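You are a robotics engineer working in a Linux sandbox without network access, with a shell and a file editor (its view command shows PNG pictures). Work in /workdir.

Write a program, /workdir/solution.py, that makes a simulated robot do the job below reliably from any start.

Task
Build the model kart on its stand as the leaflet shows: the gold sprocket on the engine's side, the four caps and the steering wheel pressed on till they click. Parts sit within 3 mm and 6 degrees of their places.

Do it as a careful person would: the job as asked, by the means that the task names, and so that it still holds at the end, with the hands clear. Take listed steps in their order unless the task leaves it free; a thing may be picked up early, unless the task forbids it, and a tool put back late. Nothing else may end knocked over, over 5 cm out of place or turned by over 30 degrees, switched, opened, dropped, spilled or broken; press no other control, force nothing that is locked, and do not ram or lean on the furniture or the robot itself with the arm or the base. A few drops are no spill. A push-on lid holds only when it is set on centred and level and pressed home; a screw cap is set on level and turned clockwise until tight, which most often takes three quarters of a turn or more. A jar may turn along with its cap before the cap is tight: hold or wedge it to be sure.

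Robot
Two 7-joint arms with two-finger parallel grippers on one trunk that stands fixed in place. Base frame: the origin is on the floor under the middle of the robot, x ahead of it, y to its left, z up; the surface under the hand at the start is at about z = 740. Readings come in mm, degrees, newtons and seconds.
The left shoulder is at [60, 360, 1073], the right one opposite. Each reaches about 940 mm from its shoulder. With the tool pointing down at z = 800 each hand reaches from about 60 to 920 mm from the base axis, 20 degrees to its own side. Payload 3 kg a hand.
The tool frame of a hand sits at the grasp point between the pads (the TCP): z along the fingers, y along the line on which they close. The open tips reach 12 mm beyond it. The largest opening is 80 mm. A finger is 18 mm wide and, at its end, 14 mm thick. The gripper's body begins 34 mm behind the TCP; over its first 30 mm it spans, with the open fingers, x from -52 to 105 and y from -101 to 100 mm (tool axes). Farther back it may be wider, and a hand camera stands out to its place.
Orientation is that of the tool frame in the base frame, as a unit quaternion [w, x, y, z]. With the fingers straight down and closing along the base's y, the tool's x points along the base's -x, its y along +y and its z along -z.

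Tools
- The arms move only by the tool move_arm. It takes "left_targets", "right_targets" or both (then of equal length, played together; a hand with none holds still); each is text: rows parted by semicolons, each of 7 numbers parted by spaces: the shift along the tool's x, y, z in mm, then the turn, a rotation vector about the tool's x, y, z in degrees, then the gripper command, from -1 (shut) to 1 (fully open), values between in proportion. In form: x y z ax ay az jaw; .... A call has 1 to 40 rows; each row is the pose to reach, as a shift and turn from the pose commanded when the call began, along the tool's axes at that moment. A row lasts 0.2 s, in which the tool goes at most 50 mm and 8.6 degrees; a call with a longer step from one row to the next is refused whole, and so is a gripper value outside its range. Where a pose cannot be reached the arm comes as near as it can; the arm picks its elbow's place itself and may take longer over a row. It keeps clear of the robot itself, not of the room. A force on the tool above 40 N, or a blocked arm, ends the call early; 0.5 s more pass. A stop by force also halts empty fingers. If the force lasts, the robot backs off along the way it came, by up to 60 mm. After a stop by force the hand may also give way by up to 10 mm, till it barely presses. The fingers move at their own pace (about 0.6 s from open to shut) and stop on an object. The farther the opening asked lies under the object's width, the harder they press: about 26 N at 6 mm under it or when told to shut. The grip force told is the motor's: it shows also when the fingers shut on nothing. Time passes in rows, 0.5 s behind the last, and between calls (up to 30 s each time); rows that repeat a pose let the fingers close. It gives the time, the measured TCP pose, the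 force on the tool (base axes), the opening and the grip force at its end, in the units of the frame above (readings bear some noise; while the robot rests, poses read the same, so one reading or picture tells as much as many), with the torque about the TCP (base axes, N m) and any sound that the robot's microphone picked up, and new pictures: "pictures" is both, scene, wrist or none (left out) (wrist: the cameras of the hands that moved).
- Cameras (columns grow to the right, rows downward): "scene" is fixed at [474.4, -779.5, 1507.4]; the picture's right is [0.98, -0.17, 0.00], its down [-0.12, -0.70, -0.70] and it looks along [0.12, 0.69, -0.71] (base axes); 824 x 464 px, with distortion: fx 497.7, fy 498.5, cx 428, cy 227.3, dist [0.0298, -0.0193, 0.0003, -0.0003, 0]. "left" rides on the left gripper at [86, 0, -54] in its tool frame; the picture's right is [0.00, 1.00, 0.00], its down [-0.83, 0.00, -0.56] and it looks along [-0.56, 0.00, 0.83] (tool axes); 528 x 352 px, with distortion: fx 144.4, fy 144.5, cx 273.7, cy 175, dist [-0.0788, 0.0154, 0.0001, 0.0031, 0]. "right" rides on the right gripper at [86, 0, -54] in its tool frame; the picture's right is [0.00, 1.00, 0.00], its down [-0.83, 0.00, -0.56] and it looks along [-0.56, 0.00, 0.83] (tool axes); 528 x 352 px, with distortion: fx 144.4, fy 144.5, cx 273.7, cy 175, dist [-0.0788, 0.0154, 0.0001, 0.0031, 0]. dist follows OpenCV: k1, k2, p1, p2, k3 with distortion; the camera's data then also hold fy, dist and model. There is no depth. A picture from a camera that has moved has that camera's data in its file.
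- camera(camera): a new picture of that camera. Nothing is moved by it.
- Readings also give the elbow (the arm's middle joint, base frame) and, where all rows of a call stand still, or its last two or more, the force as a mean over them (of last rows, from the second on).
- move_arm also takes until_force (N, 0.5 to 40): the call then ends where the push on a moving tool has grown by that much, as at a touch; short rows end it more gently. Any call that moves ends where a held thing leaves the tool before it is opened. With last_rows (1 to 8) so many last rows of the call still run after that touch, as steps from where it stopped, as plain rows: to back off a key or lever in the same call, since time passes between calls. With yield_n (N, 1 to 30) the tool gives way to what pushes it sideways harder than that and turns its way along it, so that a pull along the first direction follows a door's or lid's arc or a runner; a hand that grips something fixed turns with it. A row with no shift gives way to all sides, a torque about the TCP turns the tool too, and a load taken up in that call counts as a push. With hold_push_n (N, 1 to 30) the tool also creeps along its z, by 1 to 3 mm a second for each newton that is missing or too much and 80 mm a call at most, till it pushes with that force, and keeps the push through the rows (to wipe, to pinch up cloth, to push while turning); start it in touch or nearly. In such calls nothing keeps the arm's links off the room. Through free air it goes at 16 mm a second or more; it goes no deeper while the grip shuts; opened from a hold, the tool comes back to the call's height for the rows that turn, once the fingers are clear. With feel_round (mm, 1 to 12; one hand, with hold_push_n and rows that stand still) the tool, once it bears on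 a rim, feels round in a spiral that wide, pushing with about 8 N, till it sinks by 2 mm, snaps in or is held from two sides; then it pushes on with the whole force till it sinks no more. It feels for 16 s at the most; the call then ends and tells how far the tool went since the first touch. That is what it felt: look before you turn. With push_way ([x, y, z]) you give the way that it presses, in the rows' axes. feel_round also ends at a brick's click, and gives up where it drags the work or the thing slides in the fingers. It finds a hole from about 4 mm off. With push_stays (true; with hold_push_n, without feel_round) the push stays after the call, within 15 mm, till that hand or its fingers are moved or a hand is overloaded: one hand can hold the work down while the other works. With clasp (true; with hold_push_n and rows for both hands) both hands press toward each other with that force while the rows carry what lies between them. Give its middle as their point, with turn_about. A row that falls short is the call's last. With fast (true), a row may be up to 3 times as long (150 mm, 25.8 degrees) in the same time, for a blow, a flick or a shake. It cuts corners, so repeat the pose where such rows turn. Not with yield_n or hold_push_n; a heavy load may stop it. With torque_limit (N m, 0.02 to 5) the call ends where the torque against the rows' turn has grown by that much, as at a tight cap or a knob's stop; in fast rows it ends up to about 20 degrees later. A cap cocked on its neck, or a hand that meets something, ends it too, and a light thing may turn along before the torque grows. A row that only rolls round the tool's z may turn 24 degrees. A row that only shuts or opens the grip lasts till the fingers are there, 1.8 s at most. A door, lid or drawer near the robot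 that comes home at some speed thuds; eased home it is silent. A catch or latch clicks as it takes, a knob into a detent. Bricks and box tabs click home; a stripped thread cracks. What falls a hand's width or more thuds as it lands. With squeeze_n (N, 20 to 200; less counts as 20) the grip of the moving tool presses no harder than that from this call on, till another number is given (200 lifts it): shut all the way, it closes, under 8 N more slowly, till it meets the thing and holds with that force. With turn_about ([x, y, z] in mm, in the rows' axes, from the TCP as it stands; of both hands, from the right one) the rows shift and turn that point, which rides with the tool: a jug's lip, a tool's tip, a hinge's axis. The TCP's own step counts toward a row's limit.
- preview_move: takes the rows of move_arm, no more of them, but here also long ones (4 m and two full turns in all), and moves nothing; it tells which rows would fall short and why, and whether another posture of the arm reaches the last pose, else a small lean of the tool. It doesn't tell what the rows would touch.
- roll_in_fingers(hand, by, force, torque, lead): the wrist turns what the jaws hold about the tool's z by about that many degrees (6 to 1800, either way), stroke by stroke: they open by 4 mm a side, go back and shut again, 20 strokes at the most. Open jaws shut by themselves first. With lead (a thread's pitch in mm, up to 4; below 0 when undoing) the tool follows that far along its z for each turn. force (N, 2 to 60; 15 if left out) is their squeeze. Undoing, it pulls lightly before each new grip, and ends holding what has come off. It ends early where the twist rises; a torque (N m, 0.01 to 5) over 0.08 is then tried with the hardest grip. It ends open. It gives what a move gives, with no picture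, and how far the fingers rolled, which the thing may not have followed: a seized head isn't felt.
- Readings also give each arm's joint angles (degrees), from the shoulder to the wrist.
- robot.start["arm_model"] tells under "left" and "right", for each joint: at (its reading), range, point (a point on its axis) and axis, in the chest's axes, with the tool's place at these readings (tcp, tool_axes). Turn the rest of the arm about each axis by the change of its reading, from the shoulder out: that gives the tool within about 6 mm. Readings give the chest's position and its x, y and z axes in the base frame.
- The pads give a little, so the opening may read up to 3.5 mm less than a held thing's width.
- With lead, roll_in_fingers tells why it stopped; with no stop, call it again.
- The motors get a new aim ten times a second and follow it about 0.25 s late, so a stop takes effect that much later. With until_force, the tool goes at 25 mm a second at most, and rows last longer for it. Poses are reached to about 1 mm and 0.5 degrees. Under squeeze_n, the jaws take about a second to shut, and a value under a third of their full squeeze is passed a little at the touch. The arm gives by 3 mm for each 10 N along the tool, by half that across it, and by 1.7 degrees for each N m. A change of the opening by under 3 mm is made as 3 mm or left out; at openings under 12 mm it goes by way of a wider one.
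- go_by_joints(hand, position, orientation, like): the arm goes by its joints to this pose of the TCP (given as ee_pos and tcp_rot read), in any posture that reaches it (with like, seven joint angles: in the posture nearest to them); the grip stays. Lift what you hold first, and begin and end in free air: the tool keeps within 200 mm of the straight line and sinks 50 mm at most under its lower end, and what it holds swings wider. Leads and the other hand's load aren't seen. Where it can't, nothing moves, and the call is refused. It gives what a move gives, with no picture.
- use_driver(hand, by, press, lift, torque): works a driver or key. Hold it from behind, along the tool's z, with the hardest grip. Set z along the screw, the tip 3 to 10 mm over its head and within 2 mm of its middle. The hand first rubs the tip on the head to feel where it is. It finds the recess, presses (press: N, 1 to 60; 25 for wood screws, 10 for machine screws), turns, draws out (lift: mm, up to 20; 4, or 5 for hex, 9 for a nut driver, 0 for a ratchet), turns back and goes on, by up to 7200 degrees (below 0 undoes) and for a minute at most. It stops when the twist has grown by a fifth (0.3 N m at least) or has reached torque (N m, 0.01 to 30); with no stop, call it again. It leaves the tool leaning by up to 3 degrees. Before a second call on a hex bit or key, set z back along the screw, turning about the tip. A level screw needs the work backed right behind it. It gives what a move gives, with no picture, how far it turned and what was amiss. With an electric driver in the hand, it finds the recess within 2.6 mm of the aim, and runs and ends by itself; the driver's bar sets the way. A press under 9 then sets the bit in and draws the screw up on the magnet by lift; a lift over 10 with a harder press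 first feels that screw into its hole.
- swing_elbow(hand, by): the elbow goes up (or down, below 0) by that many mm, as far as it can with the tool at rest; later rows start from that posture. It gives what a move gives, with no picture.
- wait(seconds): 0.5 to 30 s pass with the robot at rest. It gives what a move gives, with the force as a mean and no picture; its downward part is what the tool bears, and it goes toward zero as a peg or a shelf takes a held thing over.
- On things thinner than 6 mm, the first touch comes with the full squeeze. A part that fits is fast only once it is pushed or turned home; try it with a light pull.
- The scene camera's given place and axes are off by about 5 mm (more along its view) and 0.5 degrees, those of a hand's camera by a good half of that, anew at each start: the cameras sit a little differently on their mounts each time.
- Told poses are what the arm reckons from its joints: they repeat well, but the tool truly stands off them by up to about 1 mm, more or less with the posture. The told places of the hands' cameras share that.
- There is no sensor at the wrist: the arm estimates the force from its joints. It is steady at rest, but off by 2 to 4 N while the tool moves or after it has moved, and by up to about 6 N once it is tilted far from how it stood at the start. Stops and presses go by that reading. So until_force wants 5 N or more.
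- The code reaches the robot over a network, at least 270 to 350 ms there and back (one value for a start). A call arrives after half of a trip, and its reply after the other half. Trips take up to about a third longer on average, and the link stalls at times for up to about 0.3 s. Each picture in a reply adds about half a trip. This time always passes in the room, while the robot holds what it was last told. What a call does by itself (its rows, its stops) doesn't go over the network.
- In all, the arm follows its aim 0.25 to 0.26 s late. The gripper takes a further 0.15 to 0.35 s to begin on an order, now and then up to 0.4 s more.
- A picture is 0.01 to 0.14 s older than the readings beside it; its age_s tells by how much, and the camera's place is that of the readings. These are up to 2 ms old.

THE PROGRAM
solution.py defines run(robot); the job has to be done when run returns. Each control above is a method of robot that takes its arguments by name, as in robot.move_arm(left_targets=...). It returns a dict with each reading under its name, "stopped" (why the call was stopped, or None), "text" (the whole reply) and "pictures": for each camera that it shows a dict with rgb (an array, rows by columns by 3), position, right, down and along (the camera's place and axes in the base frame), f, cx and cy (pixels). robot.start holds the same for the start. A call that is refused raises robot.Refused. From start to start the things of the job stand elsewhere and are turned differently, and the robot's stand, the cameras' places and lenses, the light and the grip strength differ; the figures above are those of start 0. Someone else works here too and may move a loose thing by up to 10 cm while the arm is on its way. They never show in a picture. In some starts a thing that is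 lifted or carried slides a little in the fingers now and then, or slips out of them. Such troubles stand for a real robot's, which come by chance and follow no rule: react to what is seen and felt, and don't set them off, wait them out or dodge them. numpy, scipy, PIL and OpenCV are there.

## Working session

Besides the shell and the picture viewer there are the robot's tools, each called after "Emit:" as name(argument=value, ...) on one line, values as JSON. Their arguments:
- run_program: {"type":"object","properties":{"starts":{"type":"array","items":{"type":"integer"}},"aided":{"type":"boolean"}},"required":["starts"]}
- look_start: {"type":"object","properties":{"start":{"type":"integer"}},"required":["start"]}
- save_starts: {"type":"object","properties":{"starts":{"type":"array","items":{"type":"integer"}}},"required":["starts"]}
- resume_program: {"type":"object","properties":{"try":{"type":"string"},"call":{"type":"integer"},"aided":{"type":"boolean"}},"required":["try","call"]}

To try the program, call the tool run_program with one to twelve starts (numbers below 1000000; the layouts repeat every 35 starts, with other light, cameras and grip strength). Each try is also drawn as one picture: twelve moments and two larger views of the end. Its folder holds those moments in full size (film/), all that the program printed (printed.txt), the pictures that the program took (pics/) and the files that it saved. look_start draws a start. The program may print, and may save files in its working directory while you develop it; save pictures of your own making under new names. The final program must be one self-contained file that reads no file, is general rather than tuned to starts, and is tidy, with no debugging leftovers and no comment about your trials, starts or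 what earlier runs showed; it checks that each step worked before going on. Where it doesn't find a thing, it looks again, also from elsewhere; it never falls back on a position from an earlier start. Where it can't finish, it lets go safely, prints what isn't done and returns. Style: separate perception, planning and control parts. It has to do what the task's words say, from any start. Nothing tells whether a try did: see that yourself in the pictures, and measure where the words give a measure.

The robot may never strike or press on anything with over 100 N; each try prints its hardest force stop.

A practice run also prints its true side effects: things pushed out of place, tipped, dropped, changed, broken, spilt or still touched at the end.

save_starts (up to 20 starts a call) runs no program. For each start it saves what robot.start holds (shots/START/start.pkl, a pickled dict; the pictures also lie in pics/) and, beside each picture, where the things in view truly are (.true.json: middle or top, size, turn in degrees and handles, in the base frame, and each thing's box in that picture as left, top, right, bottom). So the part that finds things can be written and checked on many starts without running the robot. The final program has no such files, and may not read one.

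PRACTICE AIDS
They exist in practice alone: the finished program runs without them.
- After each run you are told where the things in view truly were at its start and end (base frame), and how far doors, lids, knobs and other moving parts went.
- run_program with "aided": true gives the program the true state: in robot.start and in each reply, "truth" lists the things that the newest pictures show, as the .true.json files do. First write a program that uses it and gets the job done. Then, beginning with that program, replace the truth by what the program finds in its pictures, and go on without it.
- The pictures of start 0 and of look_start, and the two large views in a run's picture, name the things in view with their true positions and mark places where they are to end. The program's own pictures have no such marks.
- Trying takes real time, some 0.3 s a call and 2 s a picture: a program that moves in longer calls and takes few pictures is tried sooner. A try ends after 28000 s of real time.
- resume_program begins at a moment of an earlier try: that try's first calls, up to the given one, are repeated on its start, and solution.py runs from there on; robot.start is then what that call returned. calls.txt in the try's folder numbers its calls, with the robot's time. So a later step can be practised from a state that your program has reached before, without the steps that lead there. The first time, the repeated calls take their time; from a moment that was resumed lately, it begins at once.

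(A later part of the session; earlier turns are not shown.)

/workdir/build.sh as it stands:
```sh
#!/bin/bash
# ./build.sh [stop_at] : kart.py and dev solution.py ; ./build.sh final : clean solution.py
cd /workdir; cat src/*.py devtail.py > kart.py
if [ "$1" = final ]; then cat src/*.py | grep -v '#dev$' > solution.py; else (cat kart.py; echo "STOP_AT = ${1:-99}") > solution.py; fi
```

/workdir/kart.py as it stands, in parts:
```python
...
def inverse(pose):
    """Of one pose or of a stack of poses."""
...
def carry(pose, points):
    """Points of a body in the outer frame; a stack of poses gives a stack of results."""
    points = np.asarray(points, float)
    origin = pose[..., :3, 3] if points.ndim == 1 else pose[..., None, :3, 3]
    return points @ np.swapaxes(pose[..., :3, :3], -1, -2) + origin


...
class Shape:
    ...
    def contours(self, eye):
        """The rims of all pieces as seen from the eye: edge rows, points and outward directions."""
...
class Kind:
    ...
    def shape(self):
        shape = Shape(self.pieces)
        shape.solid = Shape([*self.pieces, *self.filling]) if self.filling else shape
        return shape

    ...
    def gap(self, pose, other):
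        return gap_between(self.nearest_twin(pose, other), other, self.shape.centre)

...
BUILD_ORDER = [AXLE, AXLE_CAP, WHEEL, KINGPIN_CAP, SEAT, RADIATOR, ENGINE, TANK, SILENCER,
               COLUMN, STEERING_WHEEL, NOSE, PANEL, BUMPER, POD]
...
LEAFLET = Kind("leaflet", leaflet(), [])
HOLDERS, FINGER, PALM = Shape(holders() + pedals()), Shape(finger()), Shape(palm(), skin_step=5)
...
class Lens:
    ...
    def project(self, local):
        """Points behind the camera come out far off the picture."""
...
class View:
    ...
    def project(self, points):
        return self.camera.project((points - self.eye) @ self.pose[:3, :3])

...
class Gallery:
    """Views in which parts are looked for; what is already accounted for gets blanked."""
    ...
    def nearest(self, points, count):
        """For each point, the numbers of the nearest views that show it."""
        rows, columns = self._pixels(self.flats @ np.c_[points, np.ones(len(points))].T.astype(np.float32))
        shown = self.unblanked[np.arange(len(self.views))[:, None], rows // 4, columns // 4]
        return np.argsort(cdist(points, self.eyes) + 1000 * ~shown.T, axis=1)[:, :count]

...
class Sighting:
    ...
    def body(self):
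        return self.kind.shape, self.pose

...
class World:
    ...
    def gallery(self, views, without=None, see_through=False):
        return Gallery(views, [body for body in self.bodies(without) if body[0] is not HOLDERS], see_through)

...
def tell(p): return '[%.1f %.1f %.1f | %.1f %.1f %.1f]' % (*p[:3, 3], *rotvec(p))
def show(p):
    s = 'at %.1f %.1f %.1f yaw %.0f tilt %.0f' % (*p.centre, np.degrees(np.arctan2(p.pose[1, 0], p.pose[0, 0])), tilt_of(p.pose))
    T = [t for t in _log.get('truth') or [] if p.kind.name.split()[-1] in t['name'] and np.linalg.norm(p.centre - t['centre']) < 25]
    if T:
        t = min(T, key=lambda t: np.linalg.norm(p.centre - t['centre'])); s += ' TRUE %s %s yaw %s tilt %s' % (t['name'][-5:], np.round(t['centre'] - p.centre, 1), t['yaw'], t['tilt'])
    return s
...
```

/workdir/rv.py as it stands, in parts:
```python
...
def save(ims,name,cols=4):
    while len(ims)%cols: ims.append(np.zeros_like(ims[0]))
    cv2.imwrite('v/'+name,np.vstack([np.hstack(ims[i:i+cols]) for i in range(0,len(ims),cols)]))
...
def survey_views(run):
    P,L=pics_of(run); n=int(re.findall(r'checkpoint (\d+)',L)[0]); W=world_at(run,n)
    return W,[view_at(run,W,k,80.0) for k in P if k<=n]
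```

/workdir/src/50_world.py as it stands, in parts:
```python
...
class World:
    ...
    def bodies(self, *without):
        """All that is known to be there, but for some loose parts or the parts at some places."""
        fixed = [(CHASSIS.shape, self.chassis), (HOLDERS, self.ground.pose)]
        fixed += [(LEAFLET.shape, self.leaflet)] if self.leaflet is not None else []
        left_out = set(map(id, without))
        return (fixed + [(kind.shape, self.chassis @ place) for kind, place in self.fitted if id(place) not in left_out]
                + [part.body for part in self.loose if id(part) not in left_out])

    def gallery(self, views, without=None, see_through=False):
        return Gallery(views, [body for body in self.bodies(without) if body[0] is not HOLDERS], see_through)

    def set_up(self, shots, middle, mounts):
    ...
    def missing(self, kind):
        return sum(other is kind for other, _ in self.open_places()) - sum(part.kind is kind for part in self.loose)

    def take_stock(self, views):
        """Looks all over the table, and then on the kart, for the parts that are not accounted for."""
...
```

View /workdir/v/a.png

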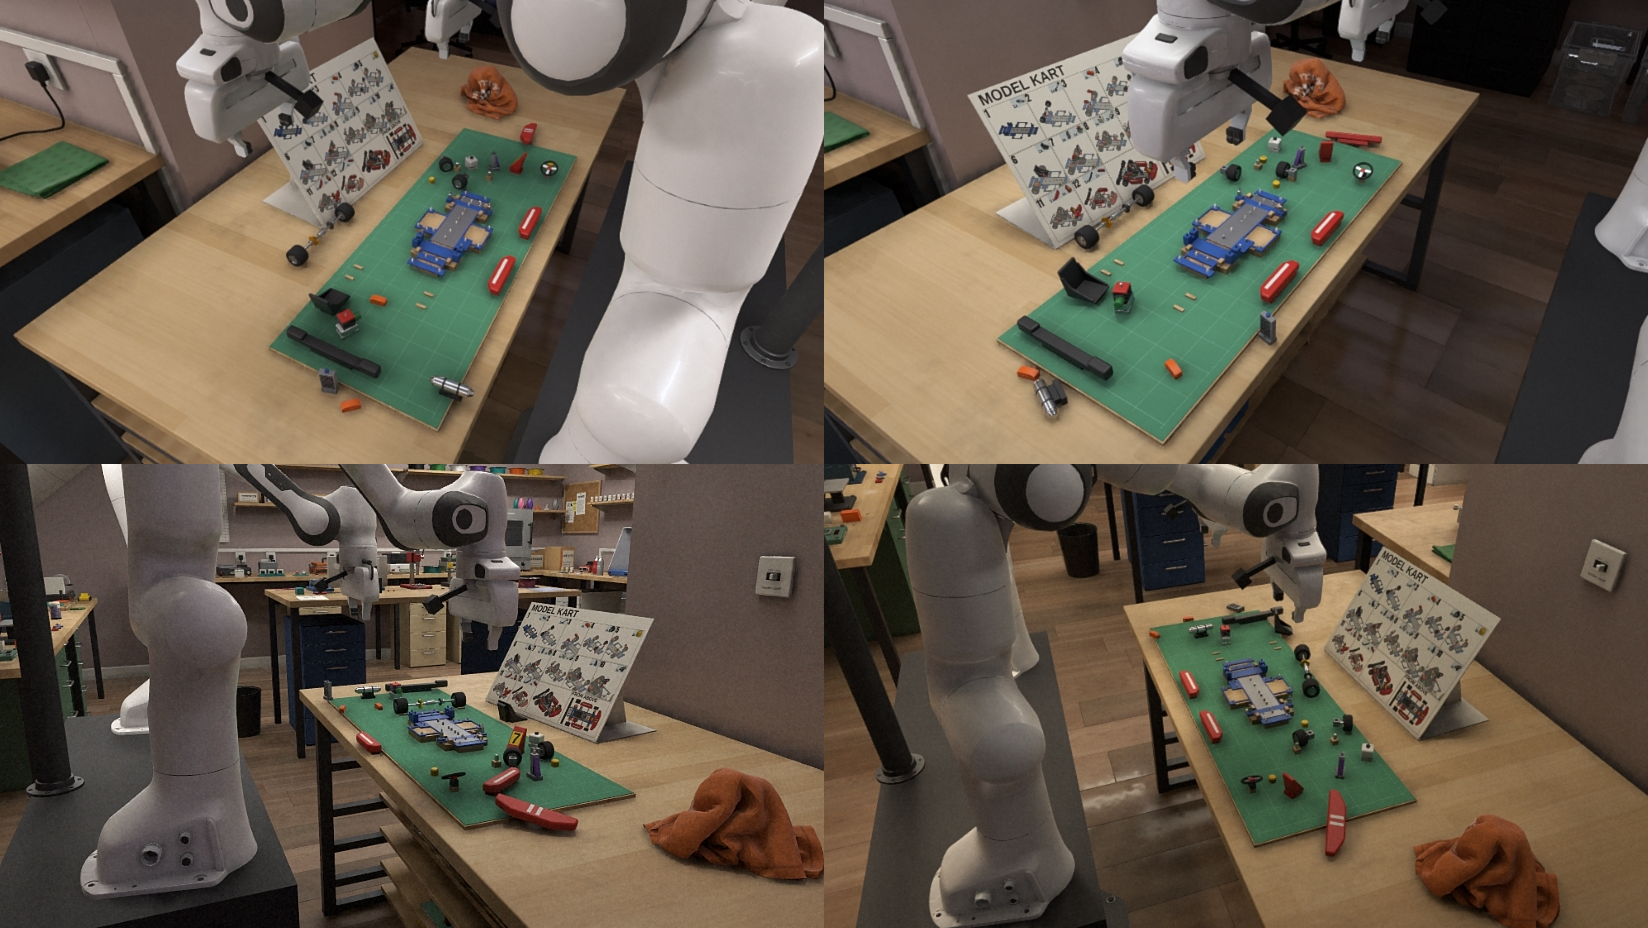

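```bash
cd /workdir && export OMP_NUM_THREADS=1 OPENBLAS_NUM_THREADS=1 && cat src/30_views.py | sed -n 60,192p; grep -n "LEAFLET" src/*.py; sed -n 1,60p sv.py
```

```text
def greenish(rgb):
    return (rgb[..., 1] > 1.2 * rgb[..., 0]) & (rgb[..., 1] > 1.1 * rgb[..., 2]) & (rgb[..., 1] > 55)


class Lens:
    """Turns points in a camera's axes into pixels."""

    def __init__(self, picture):
        self.focal = np.array([picture["f"], picture.get("fy", picture["f"])])
        self.middle = np.array([picture["cx"], picture["cy"]])
        self.dist = np.array(picture.get("dist", np.zeros(5)), float)

    def project(self, local):
        """Points behind the camera come out far off the picture."""
        depth = np.maximum(local[..., 2], 1e-2)
        x, y = np.clip(local[..., 0] / depth, -4, 4), np.clip(local[..., 1] / depth, -4, 4)
        k1, k2, p1, p2, k3 = self.dist
        r2 = x * x + y * y
        gain = 1 + r2 * (k1 + r2 * (k2 + r2 * k3))
        bent = np.stack([x * gain + 2 * p1 * x * y + p2 * (r2 + 2 * x * x),
                         y * gain + 2 * p2 * x * y + p1 * (r2 + 2 * y * y)], axis=-1)
        return bent * self.focal + self.middle


def camera_pose(picture):
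    axes = np.c_[picture["right"], picture["down"], picture["along"]]
    return frame(picture["position"], Rotation.from_matrix(axes).as_matrix())


def mount_of(pairs):
    """From pairs of told tool and camera poses: the camera's place on the tool, and the tool's bias against it."""
    tools, cameras = map(np.array, zip(*pairs))
    matrix = np.vstack([*(np.c_[tool[:3, :3], np.eye(3)] for tool in tools), np.c_[np.zeros((3, 3)), 0.3 * np.eye(3)]])
    place, bias = np.split(np.linalg.lstsq(matrix, np.r_[(cameras - tools)[:, :3, 3].ravel(), 0, 0, 0], rcond=None)[0], 2)
    return frame(place, Rotation.from_matrix((inverse(tools) @ cameras)[:, :3, :3]).mean().as_matrix()), bias


class Camera(Lens):
    """A hand camera: its lens, its white balance, and how it sits off its told place."""

    def __init__(self, pictures, in_tool):
        super().__init__(pictures[0])
        self.in_tool = in_tool
        colours = np.array([cv2.blur(picture["rgb"], (3, 3))[:LAST_CLEAR_ROW:3, ::3] for picture in pictures], float)
        self.gain = (MAT_RGB / np.median(colours[greenish(colours)], axis=0)).astype(np.float32)
        self.last_column = pictures[0]["rgb"].shape[1] - 1
        self.offset = np.zeros(6)
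        flat = (np.stack(np.meshgrid(*map(np.arange, FLAT_SIZE)), axis=-1) - FLAT_MIDDLE) / FLAT_FOCAL
        self.sources = self.project(np.dstack([flat, np.ones(flat.shape[:2])])).astype(np.float32)

    @property
    def mount(self):
        return frame(self.offset[:3]) @ turn(*self.offset[3:])

    def holds(self, pixels, margin=3):
        return ((pixels[..., 0] > margin) & (pixels[..., 0] < self.last_column - margin)
                & (pixels[..., 1] > margin) & (pixels[..., 1] < LAST_CLEAR_ROW))


def sample(image, pixels):
    """Bilinear samples of an image at a two-dimensional array of pixels."""
    if pixels.size == 0:
        return np.zeros((*pixels.shape[:2], 3), np.float32)
    pixels = pixels.astype(np.float32)
    return cv2.remap(image, pixels[..., 0], pixels[..., 1], cv2.INTER_LINEAR, borderMode=cv2.BORDER_REPLICATE)


class View:
    """One picture of a hand camera, with the place that it was taken from."""

    def __init__(self, camera, picture, opening):
        self.camera, self.told = camera, camera_pose(picture)
        self.tool = self.told @ inverse(camera.in_tool)
        self.fingers = fingers(self.tool, opening)
        self.image = cv2.GaussianBlur(picture["rgb"].astype(np.float32), (0, 0), 0.6) * camera.gain
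        self.remount()

    def remount(self):
        self.pose = self.told @ self.camera.mount
        self.eye = self.pose[:3, 3]
        lens = np.c_[np.diag([FLAT_FOCAL, FLAT_FOCAL, 0])[:, :2], [*FLAT_MIDDLE, 1]]
        self.flat = lens @ inverse(self.pose)[:3]

    def project(self, points):
        return self.camera.project((points - self.eye) @ self.pose[:3, :3])

    def flat_tones(self):
        """The tones of the picture with its distortion taken out, and with the fingers blanked."""
        tones = tones_of(sample(self.image, self.camera.sources))
        tones[~self.camera.holds(self.camera.sources, 1)] = UNSEEN
        tones[[0, -1]] = tones[:, [0, -1]] = UNSEEN
        for shape, pose in self.fingers:
            self.blank(tones, shape, pose, 2.0)
        return tones

    def blank(self, tones, shape, pose, margin, only_its_paints=False):
        """Marks the flat tones that a body covers as unseen."""
        flat = self.flat @ pose
        for number, piece in enumerate(shape.pieces):
            spots = piece.core @ flat[:, :3].T + flat[:, 3]
            if spots[:, 2].min() < 20:
                spots = shape.edges[shape.edges[:, 13] == number, :3] @ flat[:, :3].T + flat[:, 3]
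                spots = spots[spots[:, 2] > 20]
            if len(spots):
                hull = cv2.convexHull(np.rint(spots[:, :2] / spots[:, 2:]).astype(np.int32))
                rim = (piece.rounding + margin) * FLAT_FOCAL / spots[:, 2].mean()
                canvas, mark = (np.zeros(tones.shape, np.uint8), 1) if only_its_paints else (tones, UNSEEN)
                cv2.fillConvexPoly(canvas, hull, mark)
                cv2.polylines(canvas, [hull], True, mark, max(1, round(2 * rim)))
                if only_its_paints:
                    covered = np.flatnonzero(canvas)
                    tones.flat[covered[VOTES[shape.colours[number], tones.flat[covered]] > -0.3]] = UNSEEN


def mat_middle(pictures):
    """Where the green mat lies, roughly, from pictures of any cameras; None if it doesn't show."""
    grid = np.stack(np.meshgrid(np.arange(100.0, 1200, 10), np.arange(-900.0, 900, 10),
                                TABLE_GUESS + MAT_OVER_TABLE), axis=-1)[:, :, 0]
    green = np.zeros(grid.shape[:2], bool)
    for picture in pictures:
        local = carry(inverse(camera_pose(picture)), grid.reshape(-1, 3)).reshape(grid.shape)
        pixels = Lens(picture).project(local)
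        inside = (unit(local)[..., 2] > 0.45) & np.all((pixels > 0) & (pixels < picture["rgb"].shape[1::-1]), axis=-1)
        green |= inside & greenish(sample(cv2.GaussianBlur(picture["rgb"], (0, 0), 1), pixels))
    patches, count = ndimage.label(ndimage.binary_opening(ndimage.binary_closing(green, iterations=2), iterations=2))
    if count == 0:
        return None
    mat = grid[patches == np.argmax(np.bincount(patches.ravel())[1:]) + 1]
    return (mat.min(0) + mat.max(0)) / 2


src/25_parts.py:91:LEAFLET = Kind("leaflet", leaflet(), [])
src/50_world.py:51:        fixed += [(LEAFLET.shape, self.leaflet)] if self.leaflet is not None else []
import pickle,glob
from kart import *
from devlib import sheet
def loadsv(s):
    d=pickle.load(open(sorted(glob.glob('/workdir/runs/*_start%d/survey.pkl'%s))[-1],'rb'))
    for c in d['shots']: c['rgb']=cv2.imdecode(c['rgb'],1)
    return d
import time
from devlib import virt
TN={'rear axle':'kart rear axle','front wheel':'kart front wheel','seat':'kart seat','radiator':'kart radiator','engine':'kart engine','fuel tank':'kart fuel tank','silencer':'kart silencer','rear bumper':'kart rear bumper','steering wheel':'kart steering wheel'}
def cdict(v):
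    R=v.pose[:3,:3]; c=v.camera; return dict(rgb=np.clip(v.image,0,255).astype(np.uint8),position=v.eye,right=R[:,0],down=R[:,1],along=R[:,2],f=c.focal[0],fy=c.focal[1],cx=c.middle[0],cy=c.middle[1],dist=c.dist)
def overlay(v,bodies,target,half,px=200,others=(),text=''):
    im,pr=virt(cdict(v),target,half,px,1.3,.75)
    for i,(sh,W) in enumerate(bodies):
        o=Outline(v,sh,W,[b for j,b in enumerate(bodies) if j!=i]+list(others)+v.fingers,1500)
        if len(o.own_points):
            for u in pr(carry(W,o.own_points)):
                x,y=int(round(u[0])),int(round(u[1]))
                if 0<=x<px-1 and 0<=y<px-1: im[y,x]=(0,255,255) if i%2==0 else (255,0,255)
    cv2.putText(im,text,(2,12),0,.42,(255,255,255)); return im
def truths(d):
    T={}
    for tr in d['truth']:
        for t in tr: T[t['name'],round(t['centre'][0]),round(t['centre'][1])]=t
    return list(T.values())
def versus(p,T):
    c=[t for t in T if t['name']==TN.get(p.kind.name,p.kind.name)]
    if not c: return None
    t=min(c,key=lambda t:np.linalg.norm(t['centre']-p.centre)); tw=p.pose@p.kind.symmetries[:2]
    dy=min(abs((np.degrees(np.arctan2(q[1,0],q[0,0]))-t['yaw']+180)%360-180) for q in tw) if p.kind is not KINGPIN_CAP and t['tilt']<50 else 0
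    return np.linalg.norm(t['centre']-p.centre),dy,(min(abs(tilt_of(q)-t['tilt']) for q in tw) if p.kind is not AXLE else 0),t
def setup(s):
    d=loadsv(s); W=World(); V=W.set_up({h:[(c,c['width']) for c in d['shots'] if c['cam']==h] for h in HANDS},np.array([*d['mat'],750.]),dict.fromkeys(HANDS,CAMERA_IN_TOOL)); return d,W,V
KIND={k.name:k for k in BUILD_ORDER}
def quick(s):
    d=loadsv(s); r=pickle.load(open('/workdir/v/r%d.pkl'%s,'rb')); W=World(); V=[]
    for h in HANDS:
        P=[c for c in d['shots'] if c['cam']==h]; W.cameras[h]=cam=Camera(P,CAMERA_IN_TOOL); cam.offset=r['off'][h]; V+=[View(cam,c,c['width']) for c in P]
    W.chassis=r['chassis']; W.ground=Ground(W.chassis); W.leaflet=r['leaflet']; return d,W,V,r
```

```bash
cd /workdir && export OMP_NUM_THREADS=1 OPENBLAS_NUM_THREADS=1 && cat > t.py <<'E'
from rv import *
ims=[]
for run,pt in (('028_start97',(694,124,760)),('028_start103',(918,123,760)),('028_start99',(807,57,764)),('028_start96',(775,256,776))):
    W,V=survey_views(run)
    print(run,'leaflet',None if W.leaflet is None else tell(W.leaflet),'chassis',tell(W.chassis))
    W.loose=[]
    G=W.gallery(V)
    nums=G.nearest(np.array([pt],float),4)[0]
    for k in nums:
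        v=V[k]; im=v.image.copy() if v.image.dtype==np.uint8 else (v.image).clip(0,255).astype(np.uint8)
        im=np.ascontiguousarray(im[...,::-1])
        if W.leaflet is not None:
            rows,p,o=LEAFLET.shape.contours(carry(inverse(W.leaflet),v.eye))
            for q in v.project(carry(W.leaflet,p)):
                if np.isfinite(q).all() and abs(q).max()<2000: cv2.circle(im,(int(q[0]),int(q[1])),1,(0,255,255),-1)
        q=v.project(np.array([pt],float))[0]; cv2.circle(im,(int(q[0]),int(q[1])),3,(255,0,255),-1)
        ims.append(cv2.resize(im,(440,293)))
save(ims,'a.png')
E
python t.py
```

```text
028_start97 leaflet [690.8 -116.2 740.0 | 0.0 0.0 -3.0] chassis [445.8 -16.2 767.0 | 0.3 0.0 -90.1]
028_start103 leaflet [933.7 38.8 740.7 | 0.0 0.0 -4.0] chassis [693.7 33.8 767.7 | -0.1 0.2 -90.1]
028_start99 leaflet [854.2 33.6 740.5 | 0.0 0.0 7.0] chassis [594.2 -16.4 767.5 | 0.0 0.0 -90.1]
028_start96 leaflet [853.1 -65.4 739.5 | 0.0 0.0 2.0] chassis [595.6 -15.4 766.5 | 0.0 0.0 -90.0]
```

View /workdir/v/a.png

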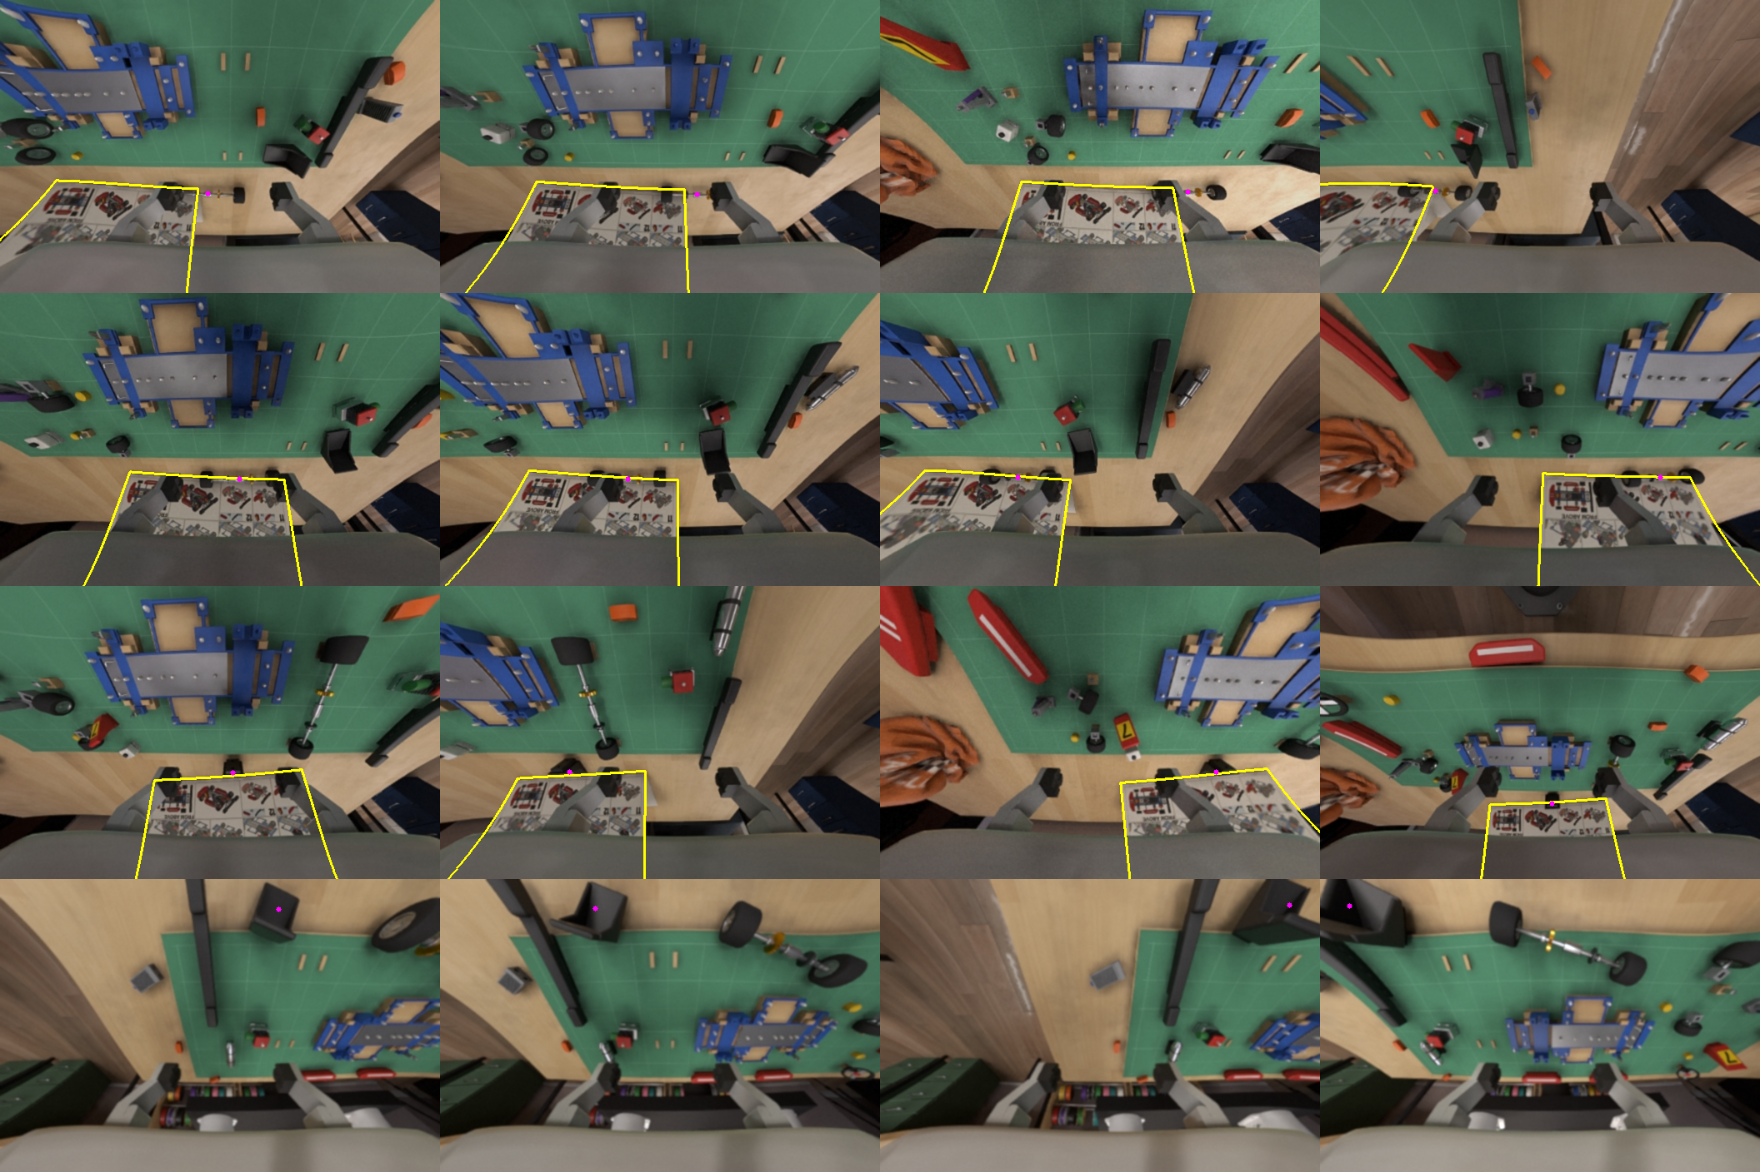

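```bash
cd /workdir && cat src/25_parts.py; grep -n "def leaflet" -A14 src/20_kit.py; sed -n 1,60p src/30_views.py; grep -n "class Ground" -A32 src/*.py
```

```text
class Kind:
    """A kind of part: its shape, its places on the chassis and the turns that leave it the same.

    holds: for each axis along which the jaws may close, the spots for the pads' middle (None: anywhere).
    makeshifts: further grips, as (tool pose, width), that only serve to move the part.
    depth: how far above its place it begins to go on. sits_on: the kind that has to be there before it.
    raised: how high its holder lifts it. lean: the turn about y from which it is best taken.
    flats: the turns about that leaning axis which bring flat sides between the pads.
    lookalike: a turn that leaves it looking nearly the same. holes: the mouths that tell it from its lookalike.
    filling: further pieces for the fingers to keep out of. plain: the score that it has at least where it sits.
    """

    def __init__(self, name, pieces, places, symmetries=(), holds=None, makeshifts=(), clicks=False, depth=7.3,
                 sits_on=None, raised=0.0, lean=0.0, flats=(0,), lookalike=None, holes=(), filling=(), plain=0.35):
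        self.name, self.pieces, self.places = name, pieces, places
        self.symmetries = np.array([np.eye(4), *symmetries])
        self.holds, self.makeshifts = holds or dict.fromkeys("xyz"), makeshifts
        self.clicks, self.depth, self.sits_on = clicks, depth, sits_on
        self.raised, self.lean, self.flats, self.filling = raised, lean, flats, filling
        self.lookalike, self.holes, self.plain = lookalike, holes, plain

    def shape(self):
        shape = Shape(self.pieces)
        shape.solid = Shape([*self.pieces, *self.filling]) if self.filling else shape
        return shape

    def nearest_twin(self, pose, other):
        """Among the poses that look like this one, the one that is turned least from the other."""
        twins = pose @ self.symmetries
        return twins[np.argmax(np.einsum("nij,ij->n", twins[:, :3, :3], other[:3, :3]))]

    def gap(self, pose, other):
        return gap_between(self.nearest_twin(pose, other), other, self.shape.centre)

    def long_way(self):
        """The axis of a part that is too long to be gripped by its ends and has a foot; else None."""
        size = self.shape.high - self.shape.low
        return np.eye(3)[np.argmax(size)] if size.max() > 80 and len(self.symmetries) <= 2 else None

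    def as_gripped(self, in_hand, opening):
        """The part's pose in a hand, or its lookalike if the opening of the fingers speaks for that."""
        poses = [in_hand] if self.lookalike is None or self.holes else [in_hand, in_hand @ self.lookalike]
        widths = [np.ptp(carry(pose, self.shape.corners)[:, 1]) for pose in poses]
        return poses[np.argmin(np.abs(np.array(widths) - opening - 0.6))]


def all_round(frames, spots, width):
    """Grips from all sides that close along the y axis of each frame, with the pads' middle at each spot."""
    return [(laid @ shift(*spot) @ turn(y=lean) @ shift(z=-PAD_MIDDLE), width)
            for laid in frames for spot in spots for lean in range(0, 360, 10)]


PAD_MIDDLE, HALF_TURN = 3.4, [turn(z=180)]
AXLE = Kind("rear axle", rear_axle(), [shift(-81, 0, 13)], [turn(y=angle) for angle in range(3, 360, 3)],
            depth=12.5, holds={"x": [(0, 0, 0)]}, makeshifts=[(shift(0, y, 17.5) @ turn(y=180), 28.4) for y in (-80.3, 80.3)])
AXLE_CAP = Kind("axle cap", axle_cap(), [shift(-81, 46, 17.2), shift(-81, -46, 17.2)], HALF_TURN,
                clicks=True, sits_on=AXLE)
WHEEL = Kind("front wheel", front_wheel(), [shift(80, 48, 3.9), shift(80, -48, 3.9) @ turn(z=180)],
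             [shift(z=14) @ turn(y=180)], depth=21, plain=0.7,
             lookalike=shift(z=7) @ turn(y=90) @ shift(z=-7), holes=[shift(z=14), turn(y=180)],
             holds={"x": [(0, 0, z) for z in (2, 5, 7, 9, 12)] + [(0, 24.3, 7)], "y": None, "z": [(0, 0, 7), (0, 24.3, 7)]})
KINGPIN_CAP = Kind("kingpin cap", kingpin_cap(), [shift(80, 48, 18), shift(80, -48, 18)],
                   [turn(z=angle) for angle in range(3, 360, 3)], clicks=True, sits_on=WHEEL,
                   holds={"x": [(0, 0, z) for z in (0, 3, 6, 9, 10.5, 12)], "z": [(x, 0, 6) for x in (0, 3, 6)]},
                   makeshifts=all_round([np.eye(4)], [(x, 0, z) for x in (3.5, 6.5) for z in (0, 5, 10)] + [(0, 0, -3)], 15.0))
SEAT = Kind("seat", seat(), [shift(-31, 0)], filling=seat_sides(), plain=0.7,
            makeshifts=[(shift(-33.5, y, 55.8) @ turn(y=-12.7) @ shift(z=-depth) @ turn(x=lean + 180) @ turn(z=90), 5.0)
                        for y in (-10, -5, 0, 5, 10) for depth in (-1, 1, 3) for lean in range(-70, 71, 7)])
RADIATOR = Kind("radiator", radiator(), [shift(-34, 41)], HALF_TURN)
ENGINE = Kind("engine", engine(), [shift(-40, -40)])
TANK = Kind("fuel tank", fuel_tank(), [shift(53, 0)], HALF_TURN, lookalike=turn(z=90))
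SILENCER = Kind("silencer", silencer(), [shift(-110, 0)], HALF_TURN,
                holds={"x": [(0, y, z) for y in (-21, 0, 21) for z in (23.7, 28.5)], "y": None, "z": None})
COLUMN = Kind("steering column", steering_column(), [shift(20, 0)], plain=0.62)
STEERING_WHEEL = Kind("steering wheel", steering_wheel(), [shift(16, 0, 45.5)], clicks=True, sits_on=COLUMN,
                      raised=10, holds={"y": [(-2.5, 0, 17.2)]}, lean=-27.8, flats=(-12, 12),
                      makeshifts=all_round([STEERING_FACE @ turn(z=angle) for angle in range(0, 180, 15)], [(0, 0, 0)], 42.3)
                      + all_round([np.eye(4), turn(z=90)], [(0, 0, z) for z in (-3, 0, 3)], 11.8))
NOSE = Kind("nose cone", nose_cone(), [shift(119, 0)], plain=0.7)
PANEL = Kind("number panel", number_panel(), [shift(88, 0)])
BUMPER = Kind("rear bumper", rear_bumper(), [shift(-134, 0)], HALF_TURN, plain=0.7)
POD = Kind("side pod", side_pod(), [shift(-3, 70), shift(-3, -70) @ turn(z=180)], plain=0.7)
BUILD_ORDER = [AXLE, AXLE_CAP, WHEEL, KINGPIN_CAP, SEAT, RADIATOR, ENGINE, TANK, SILENCER,
               COLUMN, STEERING_WHEEL, NOSE, PANEL, BUMPER, POD]
SEARCH_ORDER = [AXLE, BUMPER, NOSE, POD, PANEL, SEAT, ENGINE, TANK, WHEEL, STEERING_WHEEL,
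                COLUMN, SILENCER, RADIATOR, KINGPIN_CAP, AXLE_CAP]

CHASSIS = Kind("chassis", chassis() + stand(), [])
LEAFLET = Kind("leaflet", leaflet(), [])
HOLDERS, FINGER, PALM = Shape(holders() + pedals()), Shape(finger()), Shape(palm(), skin_step=5)
BOARD_MIDDLE, BOARD_HALF = np.array([4.0, 0.0]), np.array([420.0, 165.0])
DECK_OVER_MAT, MAT_OVER_TABLE, TABLE_GUESS = 17.0, 10.0, 740.0


def fingers(tool, opening):
    """Both fingers as (shape, pose) bodies."""
    return [(FINGER, tool @ turn(z=angle) @ shift(y=opening / 2)) for angle in (0, 180)]


class Ground:
    """The table with the kit's board on it."""

    def __init__(self, chassis_pose):
        yaw = np.degrees(np.arctan2(chassis_pose[1, 0], chassis_pose[0, 0]))
        self.pose = shift(*chassis_pose[:3, 3]) @ turn(z=yaw)
        self.mat = chassis_pose[2, 3] - DECK_OVER_MAT
        self.table = self.mat - MAT_OVER_TABLE

    def beyond_edge(self, points):
        """How far points lie outside the board's rim (below zero: inside it)."""
        local = (points[..., :2] - self.pose[:2, 3]) @ self.pose[:2, :2]
        return np.max(np.abs(local - BOARD_MIDDLE) - BOARD_HALF, axis=-1)

    def height(self, points):
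        return np.where(self.beyond_edge(points) < 0, self.mat, self.table)

    def clearance(self, points):
        """Distance of points from the ground (below zero: sunk into it)."""
        return np.minimum(points[..., 2] - self.table, np.maximum(points[..., 2] - self.mat, self.beyond_edge(points)))


199:def leaflet():
200-    """Its origin lies under the middle of its front edge; it leans back along x."""
201-    return [prism(PAPER, "y", 210, [(0, 0), (4, 0), (138, 264), (134, 265)])]
202-
203-
# ======================================================================================
# Perception: colours and pictures
# ======================================================================================

# Each paint is a mix of clouds: share, middle and spread in (lightness, redness, blueness).
PAINTS = {
    MAT: [(0.1, 4.21, -0.38, -0.21, 0.22, 0.04, 0.03), (0.9, 4.57, -0.43, -0.23, 0.19, 0.03, 0.02)],
    WOOD: [(0.1, 4.30, 0.14, -0.22, 0.36, 0.05, 0.11), (0.9, 4.94, 0.18, -0.27, 0.21, 0.03, 0.03)],
    BLACK: [(0.2, 3.43, -0.15, -0.13, 0.38, 0.10, 0.05), (0.8, 3.82, 0.03, -0.01, 0.34, 0.04, 0.03)],
    GREY: [(0.3, 4.10, -0.04, -0.06, 0.26, 0.07, 0.04), (0.7, 4.80, 0.02, 0.02, 0.26, 0.03, 0.03)],
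    STEEL: [(0.3, 4.14, -0.30, -0.18, 0.26, 0.09, 0.05), (0.2, 4.37, -0.07, -0.01, 0.31, 0.07, 0.12),
            (0.5, 4.85, 0.02, -0.01, 0.32, 0.04, 0.04)],
    WHITE: [(0.3, 4.49, -0.05, -0.10, 0.25, 0.05, 0.04), (0.7, 5.20, 0.06, -0.04, 0.22, 0.05, 0.03)],
    RED: [(0.2, 3.84, 0.94, -0.24, 0.24, 0.19, 0.06), (0.8, 4.38, 1.02, -0.10, 0.22, 0.13, 0.04)],
    ORANGE: [(0.5, 4.39, 0.74, -0.67, 0.31, 0.05, 0.09), (0.5, 4.66, 0.65, -0.48, 0.21, 0.06, 0.07)],
    YELLOW: [(0.6, 4.36, 0.20, -1.37, 0.33, 0.04, 0.24), (0.4, 4.71, 0.19, -1.04, 0.21, 0.04, 0.15)],
    GOLD: [(0.4, 3.76, 0.10, -1.22, 0.25, 0.16, 0.27), (0.6, 4.44, 0.21, -0.93, 0.31, 0.08, 0.21)],
    BLUE: [(0.7, 4.47, -0.34, 0.52, 0.24, 0.06, 0.04), (0.3, 4.50, -0.22, 0.43, 0.26, 0.06, 0.05)],
    PURPLE: [(0.4, 3.98, 0.17, 0.42, 0.24, 0.07, 0.08), (0.6, 4.16, 0.31, 0.59, 0.20, 0.04, 0.05)],
    GREEN: [(0.4, 3.98, -0.65, -0.56, 0.24, 0.07, 0.05), (0.6, 4.21, -0.47, -0.44, 0.25, 0.07, 0.06)],
    PAPER: [(0.7, 4.95, 0.06, -0.08, 0.25, 0.03, 0.03), (0.3, 4.50, 0.08, -0.07, 0.40, 0.10, 0.06)],
}
MAT_RGB, WOOD_RGB = np.array([70.0, 112.0, 87.0]), np.array([162.0, 134.0, 100.0])
TONE_LOW, TONE_STEP, TONE_BINS = np.array([2.4, -1.0, -1.9]), np.array([0.14, 0.035, 0.035]), (25, 72, 80)
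UNSEEN = int(np.prod(TONE_BINS))
CAMERA_IN_TOOL = frame((86, 0, -54)) @ turn(y=-34.2) @ turn(z=90)
LAST_CLEAR_ROW = 272
FLAT_SIZE, FLAT_FOCAL, FLAT_MIDDLE = (880, 450), 200.0, np.array([440.0, 290.0])


def features_of(rgb):
    """Lightness, redness and blueness of white-balanced colours."""
    logs = np.log(rgb + 10)
    return np.stack([logs.mean(-1), logs[..., 0] - logs[..., 1], logs[..., 2] - logs[..., 1]], axis=-1)


def tones_of(rgb):
    """The number of the bin that each colour falls in."""
    bins = np.clip(np.rint((features_of(rgb) - TONE_LOW) / TONE_STEP), 0, np.array(TONE_BINS) - 1).astype(np.int32)
    return (bins[..., 0] * TONE_BINS[1] + bins[..., 1]) * TONE_BINS[2] + bins[..., 2]


def tone_votes():
    """How much each tone speaks for each paint, pure or blurred into the ground: from -1 to 1; 0 if unseen."""
    features = (TONE_LOW + TONE_STEP * np.indices(TONE_BINS).reshape(3, -1).T).astype(np.float32)
    blurs = [(0.7, 0.0, MAT_RGB)] + [(0.05, part, rgb) for part in (0.12, 0.25, 0.4) for rgb in (MAT_RGB, WOOD_RGB)]
    chances = np.zeros((len(PAINTS), UNSEEN), np.float32)
    for paint, clouds in PAINTS.items():
        for (share, light, red, blue, *spread), (weight, part, ground) in itertools.product(clouds, blurs):
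            rgb = np.exp(light - (red + blue) / 3 + np.array([red, 0, blue])) - 10
            middle, spread = features_of((1 - part) * rgb + part * ground), 1.15 * np.array(spread)
            off = ((features - middle.astype(np.float32)) / spread.astype(np.float32)) ** 2 @ np.ones(3, np.float32)
            chances[paint] += share * weight / spread.prod() / (1 + off / 9) ** 6
    shares = np.array([1.0 if paint in (MAT, WOOD) else 0.03 for paint in PAINTS])
    rest = shares @ chances - shares[:, None] * chances + 0.3
    return np.pad((chances - rest) / (chances + rest), ((0, 0), (0, 1))).astype(np.float32)


VOTES = tone_votes()

src/25_parts.py:102:class Ground:
src/25_parts.py-103-    """The table with the kit's board on it."""
src/25_parts.py-104-
src/25_parts.py-105-    def __init__(self, chassis_pose):
src/25_parts.py-106-        yaw = np.degrees(np.arctan2(chassis_pose[1, 0], chassis_pose[0, 0]))
src/25_parts.py-107-        self.pose = shift(*chassis_pose[:3, 3]) @ turn(z=yaw)
src/25_parts.py-108-        self.mat = chassis_pose[2, 3] - DECK_OVER_MAT
src/25_parts.py-109-        self.table = self.mat - MAT_OVER_TABLE
src/25_parts.py-110-
src/25_parts.py-111-    def beyond_edge(self, points):
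src/25_parts.py-112-        """How far points lie outside the board's rim (below zero: inside it)."""
src/25_parts.py-113-        local = (points[..., :2] - self.pose[:2, 3]) @ self.pose[:2, :2]
src/25_parts.py-114-        return np.max(np.abs(local - BOARD_MIDDLE) - BOARD_HALF, axis=-1)
src/25_parts.py-115-
src/25_parts.py-116-    def height(self, points):
src/25_parts.py-117-        return np.where(self.beyond_edge(points) < 0, self.mat, self.table)
src/25_parts.py-118-
src/25_parts.py-119-    def clearance(self, points):
src/25_parts.py-120-        """Distance of points from the ground (below zero: sunk into it)."""
src/25_parts.py-121-        return np.minimum(points[..., 2] - self.table, np.maximum(points[..., 2] - self.mat, self.beyond_edge(points)))
src/25_parts.py-122-
src/25_parts.py-123-
```

```bash
cd /workdir && export OMP_NUM_THREADS=1 OPENBLAS_NUM_THREADS=1
ls runs | tr '\n' ' '; ls runs/028_start97 | grep -v state | tr '\n' ' '; ls runs/028_start97/pics | grep true | head -3; cat runs/028_start97/printed.txt | head -5
```

```text
002_start1 004_start0 005_start27 006_start27 007_start23 007_start25 008_start22 008_start23 008_start25 009_start20 009_start27 010_start0 011_start35 011_start36 011_start37 011_start38 011_start39 011_start40 011_start41 011_start42 011_start43 011_start44 011_start45 011_start46 012_start35 013_start35 014_start35 014_start37 014_start38 014_start42 015_start0 016_start37 017_start42 018_start38 019_start35 019_start37 019_start38 019_start42 020_start39 020_start40 020_start44 020_start45 020_start50 020_start53 020_start56 020_start57 020_start69 021_start36 021_start41 021_start43 021_start44 021_start45 021_start46 021_start47 021_start53 021_start57 022_start43 023_start45 024_start78 024_start83 024_start84 024_start86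 024_start87 024_start89 024_start90 024_start93 024_start94 025_start93 026_start93 027_start93 028_start100 028_start101 028_start102 028_start103 028_start95 028_start96 028_start97 028_start98 028_start99 calls.txt film film.png log.txt pics printed.txt solution.py Not fitted: rear axle, axle cap, axle cap
```

```bash
cd /workdir && export OMP_NUM_THREADS=1 OPENBLAS_NUM_THREADS=1 && cat rep.py && python - <<'E'
p='src/50_world.py'; s=open(p).read()
old="""        return Gallery(views, [body for body in self.bodies(without) if body[0] is not HOLDERS], see_through)
"""
new="""        return Gallery(views, [body for body in self.bodies(without) if body[0] not in (HOLDERS, LEAFLET.shape)], see_through)
"""
assert old in s
open(p,'w').write(s.replace(old,new))
E
./build.sh; cat > stock.py <<'E'
# python stock.py RUN... : take_stock again on the first survey; differences from what the run found
from rv import *
import sys
for run in sys.argv[1:]:
    W,V=survey_views(run); old=W.loose; W.loose=[]; t=time.process_time(); W.take_stock(V); out=[]
    for p in W.loose:
        c=[q for q in old if q.kind is p.kind and np.linalg.norm(q.centre-p.centre)<10]
        if not c: out.append('NEW %s %.2f %s'%(p.kind.name,p.score,show(p)))
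        elif p.kind.gap(p.pose,c[0].pose)[1]>25: out.append('turned %s %.2f>%.2f'%(p.kind.name,c[0].score,p.score))
    out+=['LOST %s %.2f %s'%(q.kind.name,q.score,show(q)) for q in old if not any(q.kind is p.kind and np.linalg.norm(q.centre-p.centre)<10 for p in W.loose)]
    print(run,'%.0fs'%(time.process_time()-t),'missing',[k.name for k in BUILD_ORDER if W.missing(k)],out,flush=True)
E
python stock.py 028_start97 028_start103 > v/o1.txt 2>&1 & python stock.py 028_start99 028_start96 > v/o2.txt 2>&1; wait; cat v/o1.txt v/o2.txt
```

```text
"""rep(path, old, new): exact unique replace"""
def rep(path,old,new,n=1):
    p='/workdir/src/'+path if '/' not in path else path; s=open(p).read(); assert s.count(old)>=1,('missing',old); assert n==0 or s.count(old)==n,('count',s.count(old),old); open(p,'w').write(s.replace(old,new))
import ast
def meth(path,cls,new):
    """replace or add methods of a class; new is indented by 4"""
    import textwrap
    p='/workdir/src/'+path; src=textwrap.dedent(new).strip('\n'); NL=src.split('\n')
    for f in ast.parse(src).body:
        s=open(p).read(); L=s.split('\n'); C=[c for c in ast.parse(s).body if getattr(c,'name','')==cls][0]
        st=min([f.lineno]+[d.lineno for d in f.decorator_list]); t=[('    '+l if l else l) for l in NL[st-1:f.end_lineno]]
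        o=[g for g in C.body if getattr(g,'name',0)==f.name]
        if o: o=o[0]; L[min([o.lineno]+[d.lineno for d in o.decorator_list])-1:o.end_lineno]=t
        else: L[C.end_lineno:C.end_lineno]=['']+t
        open(p,'w').write('\n'.join(L))
def drop(path,name,cls=None):
    p='/workdir/src/'+path; s=open(p).read(); L=s.split('\n'); B=ast.parse(s).body
    if cls: B=[c for c in B if getattr(c,'name','')==cls][0].body
    o=[g for g in B if getattr(g,'name',0)==name][0]; del L[min([o.lineno]+[d.lineno for d in o.decorator_list])-(2 if cls else 3):o.end_lineno]; open(p,'w').write('\n'.join(L))
def fn(path,new):
    from setfn import setfn; setfn('/workdir/src/'+path,new.strip('\n'))
028_start97 19s missing ['rear axle'] []
028_start103 14s missing [] ['NEW rear axle 0.90 at 916.1 122.1 759.8 yaw -179 tilt 0']
028_start99 18s missing ['seat'] []
028_start96 14s missing [] ['NEW seat 1.35 at 774.5 257.6 775.0 yaw -20 tilt 15']
```

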